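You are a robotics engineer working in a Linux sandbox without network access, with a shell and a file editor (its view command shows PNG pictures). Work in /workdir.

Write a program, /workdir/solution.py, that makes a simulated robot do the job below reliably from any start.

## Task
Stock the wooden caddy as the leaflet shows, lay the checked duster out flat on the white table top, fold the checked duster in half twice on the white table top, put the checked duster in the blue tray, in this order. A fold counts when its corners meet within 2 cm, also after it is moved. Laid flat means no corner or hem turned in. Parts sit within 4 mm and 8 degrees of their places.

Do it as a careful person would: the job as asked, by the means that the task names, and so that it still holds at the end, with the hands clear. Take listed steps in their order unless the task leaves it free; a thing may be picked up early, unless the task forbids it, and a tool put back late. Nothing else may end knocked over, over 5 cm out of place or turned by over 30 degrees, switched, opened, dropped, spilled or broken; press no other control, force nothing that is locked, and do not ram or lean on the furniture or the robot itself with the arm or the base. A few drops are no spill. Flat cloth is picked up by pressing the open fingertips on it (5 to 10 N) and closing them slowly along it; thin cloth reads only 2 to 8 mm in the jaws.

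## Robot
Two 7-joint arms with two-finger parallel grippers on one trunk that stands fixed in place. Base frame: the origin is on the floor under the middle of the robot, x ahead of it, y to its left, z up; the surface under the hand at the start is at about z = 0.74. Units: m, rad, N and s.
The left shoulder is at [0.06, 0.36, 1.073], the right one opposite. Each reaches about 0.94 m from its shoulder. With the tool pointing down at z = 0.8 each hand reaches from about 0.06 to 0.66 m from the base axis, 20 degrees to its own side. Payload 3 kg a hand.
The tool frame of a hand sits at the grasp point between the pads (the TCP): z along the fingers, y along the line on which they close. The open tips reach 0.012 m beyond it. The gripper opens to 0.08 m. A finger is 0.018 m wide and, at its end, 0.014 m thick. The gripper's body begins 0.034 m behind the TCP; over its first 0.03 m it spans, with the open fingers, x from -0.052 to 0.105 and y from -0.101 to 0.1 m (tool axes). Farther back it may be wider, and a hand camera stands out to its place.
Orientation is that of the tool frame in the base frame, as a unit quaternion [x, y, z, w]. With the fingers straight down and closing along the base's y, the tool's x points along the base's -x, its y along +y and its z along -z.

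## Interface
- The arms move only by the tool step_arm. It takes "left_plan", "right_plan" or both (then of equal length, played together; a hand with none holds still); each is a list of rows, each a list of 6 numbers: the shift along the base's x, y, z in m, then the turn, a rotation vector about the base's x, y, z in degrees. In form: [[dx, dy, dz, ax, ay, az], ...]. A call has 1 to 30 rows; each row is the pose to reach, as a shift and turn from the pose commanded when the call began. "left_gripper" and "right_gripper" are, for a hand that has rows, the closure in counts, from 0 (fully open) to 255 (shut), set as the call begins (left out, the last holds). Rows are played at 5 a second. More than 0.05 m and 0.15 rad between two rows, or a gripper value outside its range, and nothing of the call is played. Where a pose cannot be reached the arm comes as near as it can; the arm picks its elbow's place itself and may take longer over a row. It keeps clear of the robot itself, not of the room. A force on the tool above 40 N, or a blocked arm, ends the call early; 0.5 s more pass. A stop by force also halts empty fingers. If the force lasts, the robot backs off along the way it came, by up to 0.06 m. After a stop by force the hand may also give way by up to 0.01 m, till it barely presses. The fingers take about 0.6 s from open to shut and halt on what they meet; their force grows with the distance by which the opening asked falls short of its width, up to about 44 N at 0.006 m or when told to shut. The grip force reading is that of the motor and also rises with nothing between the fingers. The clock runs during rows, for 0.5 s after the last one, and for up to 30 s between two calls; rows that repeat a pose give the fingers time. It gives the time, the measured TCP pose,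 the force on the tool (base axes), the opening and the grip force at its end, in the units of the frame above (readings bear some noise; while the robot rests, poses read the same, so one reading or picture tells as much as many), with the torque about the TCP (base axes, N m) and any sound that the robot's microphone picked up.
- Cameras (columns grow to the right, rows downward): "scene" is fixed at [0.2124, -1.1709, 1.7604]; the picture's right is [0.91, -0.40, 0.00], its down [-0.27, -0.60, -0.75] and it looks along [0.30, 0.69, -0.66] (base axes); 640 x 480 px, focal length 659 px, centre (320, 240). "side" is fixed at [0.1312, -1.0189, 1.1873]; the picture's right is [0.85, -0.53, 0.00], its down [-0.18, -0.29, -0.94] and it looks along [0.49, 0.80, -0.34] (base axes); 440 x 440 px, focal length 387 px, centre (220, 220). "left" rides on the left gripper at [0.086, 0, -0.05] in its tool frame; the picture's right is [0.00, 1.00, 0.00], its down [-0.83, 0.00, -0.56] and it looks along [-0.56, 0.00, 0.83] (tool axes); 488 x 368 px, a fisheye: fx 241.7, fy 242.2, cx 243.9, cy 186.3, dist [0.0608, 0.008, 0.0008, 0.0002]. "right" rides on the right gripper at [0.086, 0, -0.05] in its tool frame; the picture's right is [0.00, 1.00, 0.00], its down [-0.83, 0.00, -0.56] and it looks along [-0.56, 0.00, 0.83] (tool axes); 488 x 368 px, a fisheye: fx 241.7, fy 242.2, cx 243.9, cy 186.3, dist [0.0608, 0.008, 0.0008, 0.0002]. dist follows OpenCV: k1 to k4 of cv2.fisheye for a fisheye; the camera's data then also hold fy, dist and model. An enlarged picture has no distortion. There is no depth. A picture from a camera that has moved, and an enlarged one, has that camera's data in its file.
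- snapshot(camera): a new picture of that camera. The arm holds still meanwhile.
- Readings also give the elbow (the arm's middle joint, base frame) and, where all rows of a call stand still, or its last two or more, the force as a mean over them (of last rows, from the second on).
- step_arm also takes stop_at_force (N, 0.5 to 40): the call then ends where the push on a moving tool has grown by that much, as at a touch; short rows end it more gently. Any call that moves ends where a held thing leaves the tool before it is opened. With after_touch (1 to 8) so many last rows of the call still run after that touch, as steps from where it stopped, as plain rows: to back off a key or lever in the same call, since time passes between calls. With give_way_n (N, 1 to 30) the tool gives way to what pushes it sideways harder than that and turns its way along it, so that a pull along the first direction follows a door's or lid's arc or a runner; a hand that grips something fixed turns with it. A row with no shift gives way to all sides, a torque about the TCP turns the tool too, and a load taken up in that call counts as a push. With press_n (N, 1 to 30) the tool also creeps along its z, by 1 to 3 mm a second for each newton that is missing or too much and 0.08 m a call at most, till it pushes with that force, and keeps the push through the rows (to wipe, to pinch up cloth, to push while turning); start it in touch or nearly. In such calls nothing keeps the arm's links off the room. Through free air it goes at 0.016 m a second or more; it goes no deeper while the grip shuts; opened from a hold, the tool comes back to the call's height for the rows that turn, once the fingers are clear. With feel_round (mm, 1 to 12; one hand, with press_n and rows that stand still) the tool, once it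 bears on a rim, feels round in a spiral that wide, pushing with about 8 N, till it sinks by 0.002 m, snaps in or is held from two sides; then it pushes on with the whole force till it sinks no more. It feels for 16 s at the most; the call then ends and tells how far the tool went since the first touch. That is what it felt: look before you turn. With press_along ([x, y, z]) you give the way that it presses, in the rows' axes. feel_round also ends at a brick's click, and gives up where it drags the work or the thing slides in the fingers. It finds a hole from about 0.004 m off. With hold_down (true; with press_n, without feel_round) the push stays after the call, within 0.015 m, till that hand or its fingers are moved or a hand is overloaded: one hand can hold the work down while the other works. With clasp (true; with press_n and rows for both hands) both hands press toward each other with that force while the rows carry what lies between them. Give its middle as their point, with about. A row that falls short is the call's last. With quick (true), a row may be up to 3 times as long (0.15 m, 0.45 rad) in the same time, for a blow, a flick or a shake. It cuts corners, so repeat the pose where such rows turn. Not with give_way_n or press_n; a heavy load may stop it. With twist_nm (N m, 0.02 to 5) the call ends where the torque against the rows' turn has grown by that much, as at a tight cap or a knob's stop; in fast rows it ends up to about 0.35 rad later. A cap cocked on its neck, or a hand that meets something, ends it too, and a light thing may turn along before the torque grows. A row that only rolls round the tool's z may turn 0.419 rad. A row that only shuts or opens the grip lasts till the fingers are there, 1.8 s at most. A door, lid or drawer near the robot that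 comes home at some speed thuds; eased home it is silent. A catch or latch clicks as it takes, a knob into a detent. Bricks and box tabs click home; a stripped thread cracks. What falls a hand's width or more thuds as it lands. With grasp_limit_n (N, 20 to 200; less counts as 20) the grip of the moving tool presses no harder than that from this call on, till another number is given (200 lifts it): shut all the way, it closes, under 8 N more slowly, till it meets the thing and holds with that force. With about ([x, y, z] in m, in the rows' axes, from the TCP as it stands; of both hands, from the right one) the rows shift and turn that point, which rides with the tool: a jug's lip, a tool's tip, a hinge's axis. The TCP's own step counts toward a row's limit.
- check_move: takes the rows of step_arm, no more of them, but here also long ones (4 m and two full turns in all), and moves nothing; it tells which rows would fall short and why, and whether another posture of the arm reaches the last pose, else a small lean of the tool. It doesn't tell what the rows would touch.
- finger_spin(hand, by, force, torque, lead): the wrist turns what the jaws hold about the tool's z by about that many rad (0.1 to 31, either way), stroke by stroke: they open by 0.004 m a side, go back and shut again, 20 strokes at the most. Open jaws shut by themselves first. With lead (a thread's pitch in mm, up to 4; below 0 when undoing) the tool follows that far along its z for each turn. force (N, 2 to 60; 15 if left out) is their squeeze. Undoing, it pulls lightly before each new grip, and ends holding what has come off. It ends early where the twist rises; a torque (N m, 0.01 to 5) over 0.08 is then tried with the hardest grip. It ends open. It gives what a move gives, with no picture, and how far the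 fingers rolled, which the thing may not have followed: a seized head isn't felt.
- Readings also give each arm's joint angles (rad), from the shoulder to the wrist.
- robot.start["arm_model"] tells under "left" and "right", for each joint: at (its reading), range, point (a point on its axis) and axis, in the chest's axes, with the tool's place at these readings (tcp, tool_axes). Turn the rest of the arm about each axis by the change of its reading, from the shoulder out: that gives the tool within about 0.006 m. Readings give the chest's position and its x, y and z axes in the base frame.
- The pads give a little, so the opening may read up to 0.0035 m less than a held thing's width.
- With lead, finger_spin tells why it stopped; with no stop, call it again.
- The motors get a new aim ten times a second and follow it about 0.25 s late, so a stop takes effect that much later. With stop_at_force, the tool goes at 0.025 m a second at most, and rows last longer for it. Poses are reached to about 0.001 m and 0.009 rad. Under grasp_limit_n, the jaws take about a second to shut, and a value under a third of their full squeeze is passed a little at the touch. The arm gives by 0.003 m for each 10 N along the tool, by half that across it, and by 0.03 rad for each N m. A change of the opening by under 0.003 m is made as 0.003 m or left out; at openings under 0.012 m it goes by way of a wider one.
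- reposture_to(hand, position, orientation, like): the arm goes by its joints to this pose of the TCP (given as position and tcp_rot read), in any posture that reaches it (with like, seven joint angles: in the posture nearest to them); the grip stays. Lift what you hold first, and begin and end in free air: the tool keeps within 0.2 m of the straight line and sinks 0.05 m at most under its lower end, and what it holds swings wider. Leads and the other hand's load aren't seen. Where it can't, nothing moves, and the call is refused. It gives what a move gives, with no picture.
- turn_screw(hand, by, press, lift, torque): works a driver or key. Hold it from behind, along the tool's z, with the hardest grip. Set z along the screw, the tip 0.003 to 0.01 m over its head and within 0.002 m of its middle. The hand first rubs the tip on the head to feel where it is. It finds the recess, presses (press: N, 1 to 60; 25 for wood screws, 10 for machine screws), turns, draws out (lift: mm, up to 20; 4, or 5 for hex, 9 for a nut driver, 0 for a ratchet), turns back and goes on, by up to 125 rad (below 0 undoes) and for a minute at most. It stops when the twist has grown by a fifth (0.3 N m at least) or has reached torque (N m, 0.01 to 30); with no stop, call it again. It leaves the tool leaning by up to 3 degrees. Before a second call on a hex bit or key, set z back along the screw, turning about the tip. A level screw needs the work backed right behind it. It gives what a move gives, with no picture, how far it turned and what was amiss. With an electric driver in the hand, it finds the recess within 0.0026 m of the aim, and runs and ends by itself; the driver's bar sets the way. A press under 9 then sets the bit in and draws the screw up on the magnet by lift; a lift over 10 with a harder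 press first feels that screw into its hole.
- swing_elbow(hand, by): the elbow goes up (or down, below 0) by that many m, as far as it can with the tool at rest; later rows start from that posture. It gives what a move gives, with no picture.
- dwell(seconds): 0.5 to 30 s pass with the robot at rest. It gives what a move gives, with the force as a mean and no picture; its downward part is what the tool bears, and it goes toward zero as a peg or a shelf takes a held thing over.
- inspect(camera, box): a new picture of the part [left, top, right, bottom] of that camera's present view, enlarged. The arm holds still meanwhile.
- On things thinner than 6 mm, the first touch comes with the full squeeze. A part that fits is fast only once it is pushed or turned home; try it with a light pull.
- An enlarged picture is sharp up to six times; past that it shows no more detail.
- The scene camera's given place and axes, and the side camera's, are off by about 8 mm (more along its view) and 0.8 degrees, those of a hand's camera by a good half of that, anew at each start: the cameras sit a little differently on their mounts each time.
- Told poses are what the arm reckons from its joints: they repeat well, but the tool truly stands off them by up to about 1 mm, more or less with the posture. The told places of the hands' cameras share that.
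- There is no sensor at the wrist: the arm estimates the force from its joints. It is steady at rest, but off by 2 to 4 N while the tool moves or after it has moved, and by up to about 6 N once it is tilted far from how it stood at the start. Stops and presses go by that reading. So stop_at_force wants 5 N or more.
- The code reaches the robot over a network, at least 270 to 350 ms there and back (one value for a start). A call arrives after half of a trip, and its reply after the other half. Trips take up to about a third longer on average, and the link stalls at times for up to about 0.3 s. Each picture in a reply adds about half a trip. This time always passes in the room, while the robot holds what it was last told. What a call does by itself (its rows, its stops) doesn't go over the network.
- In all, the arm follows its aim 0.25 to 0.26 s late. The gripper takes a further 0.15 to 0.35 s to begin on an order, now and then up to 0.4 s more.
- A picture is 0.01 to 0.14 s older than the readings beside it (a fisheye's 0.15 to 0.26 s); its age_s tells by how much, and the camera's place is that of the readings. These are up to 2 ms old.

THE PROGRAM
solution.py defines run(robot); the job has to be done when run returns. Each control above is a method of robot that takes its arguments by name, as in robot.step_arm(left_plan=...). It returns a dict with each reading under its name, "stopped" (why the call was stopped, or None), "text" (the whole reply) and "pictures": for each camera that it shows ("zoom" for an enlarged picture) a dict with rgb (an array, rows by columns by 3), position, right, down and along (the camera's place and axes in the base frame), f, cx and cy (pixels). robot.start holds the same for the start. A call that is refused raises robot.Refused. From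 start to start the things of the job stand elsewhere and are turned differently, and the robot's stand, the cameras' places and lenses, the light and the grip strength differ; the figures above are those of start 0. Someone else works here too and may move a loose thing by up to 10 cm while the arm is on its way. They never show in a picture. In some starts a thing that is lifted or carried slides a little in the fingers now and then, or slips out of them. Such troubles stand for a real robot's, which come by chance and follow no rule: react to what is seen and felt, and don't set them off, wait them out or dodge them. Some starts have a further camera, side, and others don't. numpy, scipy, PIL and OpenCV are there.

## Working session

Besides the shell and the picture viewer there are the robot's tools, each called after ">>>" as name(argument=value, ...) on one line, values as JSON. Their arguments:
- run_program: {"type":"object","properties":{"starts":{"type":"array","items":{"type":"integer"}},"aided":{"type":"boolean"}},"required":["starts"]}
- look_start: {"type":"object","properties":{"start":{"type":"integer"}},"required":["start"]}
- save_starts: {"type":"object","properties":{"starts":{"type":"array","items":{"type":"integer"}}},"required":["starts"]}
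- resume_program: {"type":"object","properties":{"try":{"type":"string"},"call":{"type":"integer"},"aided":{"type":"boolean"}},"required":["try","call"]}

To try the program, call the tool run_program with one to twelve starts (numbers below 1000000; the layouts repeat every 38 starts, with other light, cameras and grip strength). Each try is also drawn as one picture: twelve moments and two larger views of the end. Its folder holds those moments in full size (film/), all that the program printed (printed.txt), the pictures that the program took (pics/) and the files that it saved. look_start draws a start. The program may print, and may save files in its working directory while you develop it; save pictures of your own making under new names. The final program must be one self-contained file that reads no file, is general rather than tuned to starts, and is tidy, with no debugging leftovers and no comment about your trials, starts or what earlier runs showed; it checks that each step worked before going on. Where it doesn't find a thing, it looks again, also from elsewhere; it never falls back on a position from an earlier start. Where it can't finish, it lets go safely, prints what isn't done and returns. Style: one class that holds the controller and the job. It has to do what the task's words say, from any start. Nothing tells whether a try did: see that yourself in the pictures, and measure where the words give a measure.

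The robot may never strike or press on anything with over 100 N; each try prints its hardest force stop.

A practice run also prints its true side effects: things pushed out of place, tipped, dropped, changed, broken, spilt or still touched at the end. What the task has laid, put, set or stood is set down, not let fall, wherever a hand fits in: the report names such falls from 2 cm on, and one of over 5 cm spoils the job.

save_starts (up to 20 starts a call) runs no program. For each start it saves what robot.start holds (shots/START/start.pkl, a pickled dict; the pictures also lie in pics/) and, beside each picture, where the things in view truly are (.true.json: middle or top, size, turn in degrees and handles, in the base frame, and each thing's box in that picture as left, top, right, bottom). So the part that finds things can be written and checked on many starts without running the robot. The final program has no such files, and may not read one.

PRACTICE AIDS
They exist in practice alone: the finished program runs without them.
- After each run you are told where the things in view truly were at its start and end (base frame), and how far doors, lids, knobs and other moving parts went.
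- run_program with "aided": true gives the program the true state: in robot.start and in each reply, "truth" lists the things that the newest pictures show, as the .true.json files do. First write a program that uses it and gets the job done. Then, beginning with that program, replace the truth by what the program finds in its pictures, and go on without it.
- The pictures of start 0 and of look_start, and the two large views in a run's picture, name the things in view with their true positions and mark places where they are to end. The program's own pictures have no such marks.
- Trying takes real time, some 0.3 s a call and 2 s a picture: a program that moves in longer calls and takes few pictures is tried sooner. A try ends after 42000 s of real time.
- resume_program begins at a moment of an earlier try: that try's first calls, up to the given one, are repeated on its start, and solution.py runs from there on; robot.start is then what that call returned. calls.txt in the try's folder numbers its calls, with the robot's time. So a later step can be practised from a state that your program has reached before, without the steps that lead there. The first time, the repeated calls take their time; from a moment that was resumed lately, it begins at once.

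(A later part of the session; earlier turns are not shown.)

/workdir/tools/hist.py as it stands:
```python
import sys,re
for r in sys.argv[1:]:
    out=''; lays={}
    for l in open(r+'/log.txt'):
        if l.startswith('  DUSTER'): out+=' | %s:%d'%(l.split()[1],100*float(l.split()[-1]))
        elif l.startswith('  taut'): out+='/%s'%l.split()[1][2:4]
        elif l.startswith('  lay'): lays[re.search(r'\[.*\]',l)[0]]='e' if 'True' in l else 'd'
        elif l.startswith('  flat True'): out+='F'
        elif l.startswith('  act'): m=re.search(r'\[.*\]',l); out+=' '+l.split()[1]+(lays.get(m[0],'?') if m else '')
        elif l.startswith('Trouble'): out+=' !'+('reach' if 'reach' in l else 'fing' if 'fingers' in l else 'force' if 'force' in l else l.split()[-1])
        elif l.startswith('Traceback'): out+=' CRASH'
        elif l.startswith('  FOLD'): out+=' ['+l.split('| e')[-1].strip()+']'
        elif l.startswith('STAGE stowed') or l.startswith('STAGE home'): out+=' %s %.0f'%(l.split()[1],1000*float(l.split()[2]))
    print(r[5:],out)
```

```bash
cd /workdir; python3 tools/hist.py runs/074_*
```

```text
074_start0  !fing | 1:17 tr | 2:33 D1.0d/47 | 3:52 D1.2d/34 | 4:50 H2.0d !fing | 5:50 H1.3d/16 | 6:45 D1.1d/43 | 7:53 D0.9d/44 | 8:53 D0.9d/44 | 9:51 D1.2d/44 | 10:49 D1.1d/43 !flat
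074_start1  !one | 1:17 tr | 2:32 D0.9d/35 | 3:37 D1.0d/42 | 4:26 D0.9d/39 | 5:33 D0.9d/32 | 6:77 H3.1e/35 | 7:92 H3.0d/34 | 8:88 H3.1e/35 | 9:92 H3.0d/34 | 10:88 H3.1e/35 !flat
074_start12  !fing | 1:18 tr | 2:32 D1.0d/44 | 3:43 D1.1d/47 | 4:44 D1.2d/56 | 5:23 D1.0d/35 | 6:47 D1.3d/44 | 7:46 H1.5e/16 | 8:59 D1.1d/47 | 9:54 H1.6d/17 | 10:70 H1.1d/17 !flat
074_start13  | 1:15 tr | 2:37 D0.9d/43 | 3:51 D1.0d/42 | 4:51 D1.0d/44 | 5:50 D1.0d/44 | 6:51 D1.0d/43 | 7:50 D1.0d/44 | 8:52 D1.0d/43 | 9:52 D1.0d/43 | 10:53 D0.9d/45 !flat
074_start2  | 1:21 tr | 2:43 H1.6e/20 | 3:51 H2.0d/20 | 4:98 H2.8d/33 | 5:86 H3.1e !fing | 6:87 H2.7e !fing | 7:88 H2.6e !fing | 8:87 H2.6e !fing | 9:87 H2.7e !fing | 10:87 H1.2d/21 !flat
074_start3  !fing | 1:15 tr | 2:46 D0.9e/40 | 3:50 D1.0e/34 | 4:82 H3.0d/34 | 5:91 H3.0e/35 | 6:91 H3.0d/35 | 7:90 H3.0e/35 | 8:98 H3.1d/35 | 9:92 H3.1e/35 | 10:91 H3.1d/34 !flat
074_start4  !fing | 1:19 tr | 2:38 D1.0e/43 | 3:51 H1.5d/28 !one | 4:78 H2.8e !fing | 5:82 H2.2d/22 | 6:83 H2.6e/25 | 7:93 H2.2e/31 | 8:90 H3.0d/34 | 9:89 H3.0e/35 | 10:90 H3.0d/34 !flat
074_start5  | 1:18 tr | 2:35 H1.6d/28 | 3:80 H3.0e/34 | 4:87 H3.0d/35 | 5:81 H1.4d/20 | 6:83 H2.2e/16 | 7:95 H2.8e/35 | 8:98 H3.1d/34 | 9:82 H2.0d !fing | 10:69 H1.6d/16 !flat
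074_start6  !one | 1:19 tr | 2:47 D1.0d/44 | 3:52 H1.6d !fing | 4:14 tr | 5:30 tr | 6:38 D0.9d/37 | 7:50 D0.9d/36 | 8:85 H1.9e/28 | 9:94 H3.0d/35 | 10:97 H2.7d/35 !flat
074_start7  | 1:19 tr | 2:36 D0.9d/41 | 3:35 D1.0d/44 | 4:37 tr | 5:26 tr | 6:48 D0.9d/44 | 7:46 H1.6e !fing | 8:46 D1.0d/43 | 9:51 H1.3e !fing | 10:51 D1.1d/43 !flat
074_start8  !one | 1:18 tr | 2:34 D1.0e/44 | 3:51 H2.6e/25 | 4:87 H2.8d/31 | 5:89 H1.7e/23 | 6:69 H2.8e/27 | 7:67 H1.8d/25 | 8:79 H2.4e !fing | 9:78 H2.4e !fing | 10:78 H1.8d/25 !flat
074_start9  | 1:16 tr | 2:27 tr | 3:38 D1.1d/46 | 4:54 H1.5e/16 | 5:76 H2.2e/31 | 6:96F [17,6 14,9 max 322] | 7:51 [34,-16 5,3 max 55] | 8:30 !meet
```

```bash
cd /workdir && ls && wc -l src/*.py && cat src/a_head.py src/b_geometry.py
```

```text
dev
pics
runs
shots
solution.py
src
src_060
start0
tools
view
    78 src/a_head.py
   512 src/b_geometry.py
   341 src/c_control.py
   248 src/d_see.py
   262 src/e_parts.py
   268 src/f_stock.py
    54 src/g_look.py
   176 src/h_cloth.py
    90 src/i_flat.py
   123 src/j_fold.py
    38 src/k_run.py
  2190 total
"""Stock the caddy, lay the duster flat, fold it twice and put it in the tray.

Lengths are in metres and angles in radians, in the base frame unless said
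otherwise. A pose is a 4 x 4 matrix; a place on the table is (x, y, yaw).
"""
import itertools
from collections import namedtuple
from contextlib import suppress

import cv2
import numpy as np
from scipy import ndimage
from scipy.optimize import least_squares
from scipy.spatial.transform import Rotation

HANDS = ("left", "right")
OTHER = {"left": "right", "right": "left"}
SIDE = {"left": 1.0, "right": -1.0}
FULL_OPEN = 0.08
CAMERA_SEAT = np.array([0.086, 0.0, -0.05])
STAND_HALF = np.array([0.165, 0.51])
COLUMN_RADIUS = 0.1

TABLE_Z = 0.74
TABLE_HALF = np.array([0.352, 0.685])
WALL_GAP = 0.0
TRAY_HALF = np.array([0.145, 0.1175])
TRAY_HEIGHT = 0.035
TRAY_FLOOR = 0.004
LEAFLET_HALF_WIDTH = 0.21
LEAFLET_HEIGHT = 0.265
LEAFLET_SETBACK = 0.096
LEAFLET_DEPTH = 0.193

HUES = {"red": 2, "amber": 32, "yellow": 49, "green": 141, "blue": 221}
BOARD_HALF = np.array([0.066, 0.126])
BOARD_Z = TABLE_Z + 0.018
PEG_RADIUS, PEG_Z, DISC_RADIUS = 0.005, TABLE_Z + 0.07, 0.026
HOLE_RADIUS, HOLE_Z, DOT_RADIUS, DOT_X = 0.0173, TABLE_Z + 0.006, 0.0063, -0.056
POST_RADIUS, POST_Z, POST_XY = 0.014, TABLE_Z + 0.08, (-0.031, -0.088)
CARRY_Z = POST_Z + 0.02
JAW_PLAY = 0.011
SPINS = np.radians(np.arange(0, 360, 10))

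DUSTER_HALF = np.array([0.207, 0.157])
CHECK = 0.0356
HEM_STRIPE = 0.0055
HEAP_Z = TABLE_Z + 0.07
PINCH_Z = TABLE_Z + 0.014
THINNEST = 0.0012
TIP_SPAN, FOLD_SPAN, STACK_SPAN = 0.042, 0.07, 0.076
INSET = 0.03
NARROWEST = 0.16
LONGEST_HANG = 0.5
DRAG = 0.06
EDGE_GAP = 0.035
HOVER = 0.08
GIVE = 0.00055

# A round part: its radius, the radius of its bore, its height, its outer rims as (radius, height),
# how high over its foot it is gripped, and the height at which it enters its seat.
Shape = namedtuple("Shape", "name radius bore height rims grip mouth")
SPOOL = Shape("spool", 0.022, 0.0058, 0.044, ((0.022, 0.0), (0.022, 0.044)), 0.033, PEG_Z)
POT = Shape("pot", 0.018, 0.0, 0.048, ((0.016, 0.002), (0.018, 0.039), (0.018, 0.048)), 0.041, BOARD_Z)
ROLL = Shape("tape roll", 0.027, 0.017, 0.019, ((0.027, 0.0), (0.027, 0.019)), 0.02, POST_Z)

# A part: where its foot is and which way its axis points. The leaflet's steps give that in the caddy's frame.
Part = namedtuple("Part", "colour shape spot axis", defaults=[(0.0, 0.0, 1.0)])
STOCK = (Part("green", SPOOL, (0.036, -0.093, BOARD_Z)), Part("yellow", SPOOL, (0.036, -0.031, BOARD_Z)),
         Part("red", SPOOL, (0.036, 0.031, BOARD_Z)), Part("white", SPOOL, (0.036, 0.093, BOARD_Z)),
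         Part("yellow", POT, (-0.028, -0.019, HOLE_Z)), Part("red", POT, (-0.028, 0.037, HOLE_Z)),
         Part("blue", POT, (-0.028, 0.093, HOLE_Z)),
         *(Part("amber", ROLL, (*POST_XY, BOARD_Z + below * ROLL.height)) for below in range(3)))

# A way to take cloth: how much it promises, the two spots to pinch, how far it will hang and whether by a hem.
Hold = namedtuple("Hold", "merit spots hang by_hem")


def unit(vector):
    """The vector (or each vector of an array) scaled to length one."""
    vector = np.asarray(vector, float)
    return vector / np.maximum(np.linalg.norm(vector, axis=-1, keepdims=True), 1e-12)


def length(vector):
    """The length of a vector, or of each vector of an array."""
    return np.linalg.norm(vector, axis=-1)


def heading(angle):
    """The level unit vector of a yaw angle."""
    return np.stack([np.cos(angle), np.sin(angle)], -1)


def bearing(vector):
    """The yaw angle of a level vector."""
    vector = np.asarray(vector)
    return np.arctan2(vector[..., 1], vector[..., 0])


def leftward(vector):
    """A level vector turned by a quarter turn to the left."""
    return np.stack([-vector[..., 1], vector[..., 0]], -1)


def wrap(angle):
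    """The angle brought into -pi to pi."""
    return (angle + np.pi) % (2 * np.pi) - np.pi


def at_height(xy, z):
    """Level points with a height added."""
    xy = np.asarray(xy, float)[..., :2]
    return np.concatenate([xy, np.broadcast_to(z, xy.shape[:-1])[..., None]], -1)


def to_base(place, points):
    """Points given in the frame of a place (or of many places), in the base frame."""
    place, points = np.asarray(place, float), np.asarray(points, float)
    ahead = heading(place[..., 2])
    xy = place[..., :2] + points[..., :1] * ahead + points[..., 1:2] * leftward(ahead)
    return xy if points.shape[-1] == 2 else at_height(xy, points[..., 2])


def to_local(place, points):
    """Level points of the base frame, in the frame of a place."""
    place = np.asarray(place, float)
    offset, ahead = np.asarray(points)[..., :2] - place[..., :2], heading(place[..., 2])
    return np.stack([(offset * ahead).sum(-1), (offset * leftward(ahead)).sum(-1)], -1)


def within(place, half, points):
    """Which points lie over the rectangle of these half sides at a place."""
    return (np.abs(to_local(place, points)) < half).all(-1)


def rigid(rotation, position):
    """The pose with this rotation matrix and position."""
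    result = np.eye(4)
    result[:3, :3], result[:3, 3] = rotation, position
    return result


def upright(position, yaw=0.0):
    """The pose at a position that is only turned about the vertical."""
    return rigid(Rotation.from_rotvec([0.0, 0.0, yaw]).as_matrix(), position)


def transform(frame, points):
    """Points carried along by a pose."""
    return np.asarray(points) @ frame[:3, :3].T + frame[:3, 3]


def tool_pose(position, yaw=0.0, lean=(0.0, 0.0)):
    """A hand with its fingers down, its camera facing yaw and its jaws closing across that.

    lean is a level vector: the fingers point that way, tilted by its length.
    """
    tilt = Rotation.from_rotvec([lean[1], -lean[0], 0.0]) * Rotation.from_rotvec([0.0, 0.0, yaw])
    return rigid(tilt.as_matrix() @ np.diag([-1.0, 1.0, -1.0]), position)


def camera_pose(eye, yaw, lean):
    """The tool pose, turned as in tool_pose, that has the hand's camera at eye."""
    pose = tool_pose(eye, yaw, lean)
    return rigid(pose[:3, :3], transform(pose, -CAMERA_SEAT))


def shifted(pose, up=0.0, level=(0.0, 0.0)):
    """The pose moved upward and along a level vector."""
    return rigid(pose[:3, :3], pose[:3, 3] + [level[0], level[1], up])


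def turn_between(first, second):
    """The rotation vectors that take the first poses' axes to the second's."""
    change = second[..., :3, :3] @ np.swapaxes(first[..., :3, :3], -1, -2)
    return Rotation.from_matrix(change.reshape(-1, 3, 3)).as_rotvec().reshape(change.shape[:-1])


def subdivide(paths, step, swing):
    """Paths (per hand: alternatives x waypoints) cut into short moves that keep in step."""
    pieces = {hand: [path[:, :1]] for hand, path in paths.items()}
    for k in range(1, next(iter(paths.values())).shape[1]):
        legs = {hand: (path[:, k, :3, 3] - path[:, k - 1, :3, 3], turn_between(path[:, k - 1], path[:, k]))
                for hand, path in paths.items()}
        count = 1 + int(max(max(length(shift).max() / step, length(turn).max() / swing)
                            for shift, turn in legs.values()))
        for hand, (shift, turn) in legs.items():
            for share in np.arange(1, count + 1) / count:
                poses = paths[hand][:, k - 1].copy()
                poses[:, :3, :3] = Rotation.from_rotvec(share * turn).as_matrix() @ poses[:, :3, :3]
                poses[:, :3, 3] += share * shift
                pieces[hand].append(poses[:, None])
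    return {hand: np.concatenate(poses, 1) for hand, poses in pieces.items()}


def block(place, half, top, radius=0.0):
    """An obstacle: a box with rounded upright edges that stands on the floor."""
    return np.array([*place, *half, radius, top], float)


def side_gap(obstacle, points):
    """The level distance of points from an obstacle, below zero inside it."""
    beyond = np.abs(to_local(obstacle[:3], points)) - obstacle[3:5]
    return length(np.maximum(beyond, 0)) + np.minimum(beyond.max(-1), 0) - obstacle[5]


def gap(obstacles, points):
    """The distance of points from the nearest obstacle, below zero inside one."""
    least = np.full(points.shape[:-1], 1.0)
    for obstacle in obstacles:
        near = points[..., 2] < obstacle[6] + 0.12
        aside, above = side_gap(obstacle, points[near]), points[near][:, 2] - obstacle[6]
        distance = np.hypot(np.maximum(aside, 0), np.maximum(above, 0)) + np.minimum(np.maximum(aside, above), 0)
        least[near] = np.minimum(least[near], distance)
    return least


def rectangle(half):
    """The corners of a rectangle about the origin, anticlockwise."""
    return np.array([[1, 1], [-1, 1], [-1, -1], [1, -1]]) * np.asarray(half, float)


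def along_sides(corners, count=24):
    """Points spread over the sides of a polygon: the first of each side, then the second, and so on."""
    return np.concatenate(np.linspace(corners, np.roll(corners, -1, 0), count))


def grid(*axes):
    """All combinations of the values on the axes, one a row."""
    return np.stack(np.meshgrid(*axes, indexing="ij"), -1).reshape(-1, len(axes))


def project(view, points):
    """The pixels at which a view shows points."""
    local = (np.asarray(points) - view["frame"][:3, 3]) @ view["frame"][:3, :3]
    if view["dist"] is None:
        scale = 1 / np.maximum(local[..., 2], 1e-4)
    else:
        radius = np.maximum(np.hypot(local[..., 0], local[..., 1]), 1e-9)
        angle = np.arctan2(radius, local[..., 2])
        scale = angle * np.polyval([*view["dist"][::-1], 1.0], angle ** 2) / radius
    return view["centre"] + view["focal"] * local[..., :2] * scale[..., None]


def sight_lines(view, pixels):
    """The directions in which a view's pixels look."""
    flat = (np.asarray(pixels, float) - view["centre"]) / view["focal"]
    if view["dist"] is None:
        local = unit(at_height(flat, 1.0))
    else:
        angles = np.linspace(0, 1.6, 800)
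        angle = np.interp(length(flat), angles * np.polyval([*view["dist"][::-1], 1.0], angles ** 2), angles)
        local = at_height(unit(flat) * np.sin(angle)[..., None], np.cos(angle))
    return local @ view["frame"][:3, :3].T


def ground(view):
    """Where the sight line of each pixel of a view meets the plane of the table."""
    rows, columns = view["image"].shape[:2]
    lines = sight_lines(view, np.stack(np.meshgrid(np.arange(columns), np.arange(rows)), -1))
    eye = view["frame"][:3, 3]
    return eye + lines * (TABLE_Z - eye[2]) / np.minimum(lines[..., 2:], -0.01)


def sample(view, points, image=None):
    """What a view (or an image made of it) shows at points; NaN where they are hidden."""
    image = view["image"] if image is None else image
    pixels = project(view, points).astype(np.float32)
    count = pixels.size // 2
    rows = np.resize(pixels, (count // 1024 + 1, 1024, 2))
    values = cv2.remap(image, rows, None, cv2.INTER_LINEAR, borderValue=(np.nan,) * 4)
    return values.reshape(-1, *image.shape[2:])[:count].reshape(*pixels.shape[:-1], *image.shape[2:])


def level_grid(centre, reach, step, z):
    """A square raster of points about a centre; columns run along x and rows along y."""
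    ticks = np.arange(-round(reach / step), round(reach / step) + 1) * step
    return at_height(np.stack(np.meshgrid(ticks, ticks), -1) + np.asarray(centre)[:2], z)


def lightness(image):
    """High on the table and on most things on it, low on the green walls and the dark floor."""
    red, green, blue = np.moveaxis(np.log(image + 8), -1, 0)
    return np.maximum(red, blue) - 5 * np.clip(np.minimum(green - red, 3 * (green - blue)), 0, 0.2)


def blueness(image):
    """High on what is blue."""
    return 2 * np.clip(np.log((image[..., 2] + 8) / (image[..., :2].max(-1) + 8)), 0, 0.5)


def tint(image, colour):
    """From 0 to 1: how clearly each pixel has a colour. White stands for any light grey."""
    hue, saturation, value = np.moveaxis(cv2.cvtColor(np.nan_to_num(image), cv2.COLOR_RGB2HSV), -1, 0)
    if colour == "white":
        share = np.clip((0.25 - saturation) / 0.1, 0, 1) * np.clip((value - 70) / 40, 0, 1)
    else:
        least = 0.25 if colour == "amber" else 0.35
        off = np.abs((hue - HUES[colour] + 180) % 360 - 180)
        share = np.clip((saturation - least) / 0.15, 0, 1) * np.clip((11 - off) / 4, 0, 1) * (value > 25)
    return np.where(np.isfinite(image[..., 0]), share, np.nan).astype(np.float32)


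def redness(image):
    """High on what is red or pink, as three in four of the duster's checks are; about zero on the table."""
    red, green, blue = np.moveaxis(np.log(image + 8), -1, 0)
    return red - green - np.abs(green - blue)


def reddish(image):
    """From 0 to 1: how clearly each pixel is red or pink, as three in four of the duster's checks are."""
    red, green, blue = np.moveaxis(np.log(image + 8), -1, 0)
    return np.clip((red - green - 1.5 * np.abs(green - blue) - 0.05) / 0.08, 0, 1)


def disc(radius):
    """A round brush of a radius in pixels."""
    return cv2.getStructuringElement(cv2.MORPH_ELLIPSE, (2 * radius + 1,) * 2)


def largest_patch(mask, reach):
    """The rows and columns of the border of a mask's largest patch, gaps of a reach (in pixels) closed."""
    borders, _ = cv2.findContours(cv2.morphologyEx(mask, cv2.MORPH_CLOSE, disc(reach)), cv2.RETR_EXTERNAL,
                                  cv2.CHAIN_APPROX_NONE)
    return tuple(max(borders, key=cv2.contourArea, default=np.zeros((0, 1, 2), int))[::-1, 0, ::-1].T)


def evenly(loop, step):
    """Points a step apart along a closed line, slightly smoothed."""
    loop = ndimage.gaussian_filter1d(loop, 1.5, axis=0, mode="wrap")
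    loop = np.vstack([loop, loop[:1]])
    run = np.r_[0.0, np.cumsum(length(np.diff(loop, axis=0)))]
    return np.transpose([np.interp(np.arange(0, run[-1], step), run, axis) for axis in loop.T])


def hull_line(outline):
    """The outline with its bays bridged."""
    hull = outline[cv2.convexHull(np.float32(outline), returnPoints=False)[:, 0]]
    return np.vstack([np.linspace(start, end, 1 + int(length(end - start) / 0.002), endpoint=False)
                      for start, end in zip(hull, np.roll(hull, -1, 0))])


def line_through(points):
    """The middle of points and the way, from the first toward the last, of the line that fits them best."""
    way = np.linalg.svd(points - points.mean(0), full_matrices=False)[2][0]
    return points.mean(0), way * np.sign(way @ (points[-1] - points[0]))


def crossing(first, second):
    """Where two level lines, each a point and a way, meet."""
    return first[0] + first[1] * np.linalg.lstsq(np.c_[first[1], -second[1]], second[0] - first[0], rcond=None)[0][0]


def tips_of(outline):
    """The tips of an outline, as rows of x, y, the yaw that each points to and its angle.

    A tip with square sides is taken to be where they meet, for a cream check there is not in the outline.
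    """
    ahead, behind = (unit(np.roll(outline, -reach, 0) - outline) for reach in (25, -25))
    angles, tips = (bearing(behind) - bearing(ahead)) % (2 * np.pi), []
    for k in np.flatnonzero((angles == ndimage.minimum_filter1d(angles, 51, mode="wrap")) & (angles < 2.35)):
        sides = [line_through(outline[(k + way * np.arange(9, 42)) % len(outline)]) for way in (1, -1)]
        corner, cosine = crossing(*sides), sides[0][1] @ sides[1][1]
        if abs(cosine) < 0.4 and length(corner - outline[k]) < 0.02:
            tips.append([*corner, bearing(-sides[0][1] - sides[1][1]), np.arccos(cosine)])
        else:
            tips.append([*outline[k], bearing(-ahead[k] - behind[k]), angles[k]])
    return np.reshape(tips, (-1, 4))


def hem_marks(view, outline):
    """Along an outline: about 1 on a red hem, -1 on a cream one, and unsteady on a fold.

    The first stripe runs along every hem at the same distance from it.
    """
    ways = ndimage.uniform_filter1d(np.roll(outline, -9, 0) - np.roll(outline, 9, 0), 9, axis=0, mode="wrap")
    places = np.c_[ndimage.uniform_filter1d(outline, 17, axis=0, mode="wrap"), bearing(ways)]
    patch = CHECK * grid(np.arange(-3.5, 4) / 8, np.arange(1, 13) / 12)
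    points = at_height(to_base(places[:, None], patch), TABLE_Z + 0.004)
    tones = np.nan_to_num(sample(view, points, redness(view["image"])))
    return (tones * np.cos(2 * np.pi * (patch[:, 1] - HEM_STRIPE) / CHECK)).mean(1) / (0.45 * tones.std() + 1e-6)


def hems_of(outline, marks):
    """The stretches of hem in an outline: their points, and at which of their two ends they meet another squarely."""
    kinds = np.round(ndimage.median_filter(marks, 21, mode="wrap")).clip(-1, 1)
    square, cut = np.zeros(len(outline), bool), 0
    for tip in tips_of(outline):
        cut = length(outline - tip[:2]).argmin()
        sides = (cut + np.outer([1, -1], np.arange(30))) % len(outline)
        kinds[sides[:, :15]], kinds[cut] = kinds[sides[:, 15:16]], 0
        square[sides[:, 1]] = abs(tip[3] - np.pi / 2) < 0.45 and np.abs(marks[sides[:, 14:]].mean(1)).min() > 0.55
    runs = [list(run) for kind, run in itertools.groupby(np.roll(np.arange(len(outline)), -cut), kinds.item) if kind]
    return [(outline[run], square[[run[0], run[-1]]]) for run in runs]


def holds_of(outline, marks, table):
    """Ways to take cloth with two hands, so that it hangs more open: by a hem, the more of it the better, or by tips."""
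    holds = []
    for points, square in hems_of(outline, marks):
        run = length(np.diff(points[::5], axis=0)).sum() + 0.014
        overhangs = ~within(table, TABLE_HALF - 0.008, points[[0, -1]])
        whole, square = np.abs(run - 2 * DUSTER_HALF).min() < 0.018 or overhangs.sum() == 1, square | (overhangs > overhangs[::-1])
        merit, square = 0.3 + 2.5 * run + 0.6 * square.sum() + 0.5 * whole, square & (whole or not square.all())
        spare = length(points[0] - points[-1]) - NARROWEST - INSET * square.sum()
        insets = np.where(square, INSET, min(spare / max(2 - square.sum(), 1), 0.055))
        if spare > 0 and insets.min() > 0.006 and not overhangs.all():
            ends = [way[int(inset / 0.002) - 2:][:16] for way, inset in zip((points, points[::-1]), insets)]
            spots = [end[0] + side * INSET * unit(leftward(end[-1] - end[0])) for end, side in zip(ends, (1, -1))]
            hang = np.interp(run, [0.3, 0.33, 0.34, 0.4], [0.365, 0.365, 0.29, 0.265])
            holds.append(Hold(merit, np.array(spots), hang, True))
    for pair in itertools.combinations(tips_of(outline), 2):
        spots = np.array([to_base(tip[:3], [-0.04, 0.0]) for tip in pair])
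        if length(spots[0] - spots[1]) > 0.28:
            holds.append(Hold(1.3 + length(spots[0] - spots[1]) - 0.2 * (pair[0][3] + pair[1][3]), spots, 0.27, False))
    return holds


def sheet_fit(outline, half):
    """The place at which a rectangle of these half sides covers an outline and runs along most of it."""
    def rate(places, step):
        beyond = (np.abs(to_local(places[:, None], outline[::4])) - half).max(-1) / (step + 0.004)
        return np.exp(-beyond ** 2) - (beyond > 1)

    offsets = np.linspace(-0.05, 0.05, 11)
    places = grid(offsets, offsets, np.arange(0, np.pi, 0.05)) + [*(outline.min(0) + outline.max(0)) / 2, 0]
    return best_place(rate, places, 0.01, 0.001, length(half))[0]


def corners_of(outline, half):
    """The corners, anticlockwise, at which the four sides of a sheet meet; its first side spans half[0] twice."""
    outline = hull_line(outline)
    local = to_local(sheet_fit(outline, half), outline)
    local = (local - local.min(0)) / np.ptp(local, axis=0) - 0.5
    sides = [line_through(outline[(local @ way > 0) & (np.abs(local @ leftward(way)) < 0.8 * (local @ way))])
             for way in heading(np.arange(4) * np.pi / 2)]
    return np.array([crossing(sides[k], sides[k - 3]) for k in range(4)])


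def lies_flat(outline, marks, slack):
    """Whether an outline is four whole, straight hems with their corners, give or take slack."""
    corners = corners_of(outline, DUSTER_HALF)
    excess = length(corners - np.roll(corners, -1, 0)) - np.tile(2 * DUSTER_HALF, 2)
    ways = outline - along_sides(corners, 14)[:, None]
    misses, marks = length(ways).min(1), marks[length(ways).argmin(1)].reshape(-1, 4)[1:-1]
    print("  lies", np.round(np.r_[excess, misses[:4].max(), misses[4:-4].max()] * 1000), marks.mean(0).round(2))
    return (np.abs(excess).max() < 0.011 + slack and misses.max() < 0.012 + slack
            and (marks.mean(0)[:2] * marks.mean(0)[2:]).max() < -0.4)


def halving_line(corners, weight):
    """The near and the far end of the line that halves a sheet's first side, which is the near one, and its third.

    If the sheet is askew, weight tells how much the near corners' meeting counts against the far ones'.
    """
    near, far = corners[:2].mean(0), corners[2:].mean(0)
    square = unit(leftward(weight * (corners[1] - corners[0]) + (1 - weight) * (corners[2] - corners[3])))
    line = (weight * near + (1 - weight) * far, weight * square + (1 - weight) * unit(far - near))
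    return np.array([crossing(line, line_through(side)) for side in (corners[:2], corners[2:])])


def tracks_of(grip, rows):
    """Each hand's rows of x, y, yaw and z, as a grip (each hand's place in it) goes along rows."""
    return {hand: np.c_[to_base(rows[:, :3], place[:2]), rows[:, 2] + place[2], rows[:, 3]]
            for hand, place in grip.items()}


def ring_mean(image, inner, outer):
    """At each pixel, the mean of an image between two radii (in pixels)."""
    distance = length(level_grid((0, 0), outer + 1, 1, 0))
    ring = np.clip(np.minimum(outer - distance, distance - inner) + 0.5, 0, 1)
    return cv2.filter2D(image, -1, ring / ring.sum())


def circle(centre, radius, count=40):
    """Points on a level circle."""
    return np.asarray(centre) + at_height(radius * heading(np.linspace(0, 2 * np.pi, count, endpoint=False)), 0.0)


def rim(centre, radius, count=40):
    """Short strokes (pairs of points) along a level circle."""
    points = circle(centre, radius, count)
    return np.stack([points, points + 0.01 * at_height(leftward(points - centre), 0.0)], 1)


def pose_of(part):
    """The pose of a part (or of many), with z along its axis and y level."""
    axis = unit(part.axis)
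    across = at_height(leftward(heading(bearing(axis))), 0.0)
    pose = np.tile(np.eye(4), (*axis.shape[:-1], 1, 1))
    pose[..., :3, :] = np.stack([np.cross(across, axis), across, axis, part.spot], -1)
    return pose


def middle_of(part):
    """The middle of a part."""
    return part.spot + unit(part.axis) * part.shape.height / 2


def flipped(part):
    """A part turned end over end."""
    return part._replace(spot=2 * middle_of(part) - part.spot, axis=-unit(part.axis))


def stands(part):
    """Whether a part stands upright on the table."""
    return part.axis[2] > 0.99 and part.spot[2] < TABLE_Z + 0.002


def hull_of(part, margin=0.003):
    """Points that span a part (or each of many)."""
    points = np.vstack([circle([0, 0, up + np.sign(up - 0.01) * margin], radius + margin, 24)
                        for radius, up in part.shape.rims])
    pose = pose_of(part)
    return points @ np.swapaxes(pose[..., :3, :3], -1, -2) + pose[..., None, :3, 3]


def block_of(part):
    """A part as an obstacle."""
    rise, level, (_, radius, _, height, *_) = abs(part.axis[2]), length(part.axis[:2]), part.shape
    return block([*middle_of(part)[:2], bearing(part.axis)], (level * height / 2, (1 - rise) * radius),
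                 middle_of(part)[2] + rise * height / 2 + level * radius, rise * radius)


def hull_of_block(obstacle, margin=0.003):
    """Points that span what stands of an obstacle above the table."""
    rounded = circle([0, 0, 0], obstacle[5] + margin, 12)[:, :2]
    outline = to_base(obstacle[:3], np.concatenate(along_sides(rectangle(obstacle[3:5]), 6)[:, None] + rounded))
    return np.vstack([at_height(outline, TABLE_Z), at_height(outline, obstacle[6] + margin)])


def covered(view, hulls):
    """The pixels of a view that convex bodies, each given by points, take up."""
    mask = np.zeros(view["image"].shape[:2], np.uint8)
    for points in hulls:
        pixels = np.clip(np.round(project(view, points)), -5000, 5000).astype(np.int32)
        cv2.fillConvexPoly(mask, cv2.convexHull(pixels), 1)
    return mask > 0


def best_place(rate, places, step, finest, size):
    """Search from places, about step apart, for the one that rate(places, step) likes best.

    rate gives a row of marks for each place. Gives the place and its marks.
    """
    while True:
        marks = rate(places, step)
        order = np.argsort(-marks.sum(1))
        if step < finest:
            return places[order[0]], marks[order[0]]
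        step /= 1.6
        nearby = grid(*[np.linspace(-step, step, 4)] * 3) / [1, 1, size]
        places = (places[order[:16], None] + nearby).reshape(-1, 3)


def fit_edges(view, strokes, pose, freedom, reaches=(6, 4, 2.5, 2)):
    """Move a body till its edges, given as strokes in its own frame, lie on those of a view.

    freedom tells how far it may shift along and turn about its own axes; reaches are in pixels.
    Gives its pose and the share of the strokes in sight that lie on an edge.
    """
    image, free = view["image"] - 0.55 * view["image"].mean(-1, keepdims=True), np.flatnonzero(freedom)

    def posed(amounts):
        change = np.zeros(6)
        change[free] = amounts * np.asarray(freedom)[free]
        return pose @ rigid(Rotation.from_rotvec(change[3:]).as_matrix(), change[:3])

    def misses(amounts, points, edges, normals):
        return np.r_[((project(view, transform(posed(amounts), points)) - edges) * normals).sum(1), 0.3 * amounts]

    amounts = np.zeros(len(free))
    for reach in reaches:
        pixels, ticks = project(view, transform(posed(amounts), strokes)), np.arange(-reach, reach + 0.1, 0.25)
        normals = unit(leftward(pixels[:, 1] - pixels[:, 0]))
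        ahead, behind = (cv2.remap(image, np.float32(pixels[:, :1] + (ticks + way)[:, None] * normals[:, None]),
                                   None, cv2.INTER_LINEAR, borderValue=(np.nan,) * 4) for way in (1.0, -1.0))
        steps = length(ahead - behind)
        seen, steps = np.isfinite(steps).all(1), np.nan_to_num(steps)
        peaks = ticks[steps.argmax(1)]
        weights = np.maximum(steps - 0.7 * steps.max(1, keepdims=True), 0) * (np.abs(ticks - peaks[:, None]) < 1.6)
        edges = pixels[:, 0] + (weights @ ticks / (weights.sum(1) + 1e-9))[:, None] * normals
        clear = seen & (steps.max(1) > 3.5) & (np.abs(peaks) < reach)
        best = least_squares(misses, amounts, args=(strokes[clear, 0], edges[clear], normals[clear]),
                             loss="cauchy", f_scale=reach / 8, max_nfev=20)
        amounts = best.x
    return posed(amounts), (np.abs(best.fun[:clear.sum()]) < 0.7).sum() / max(seen.sum(), 0.3 * len(strokes))
```

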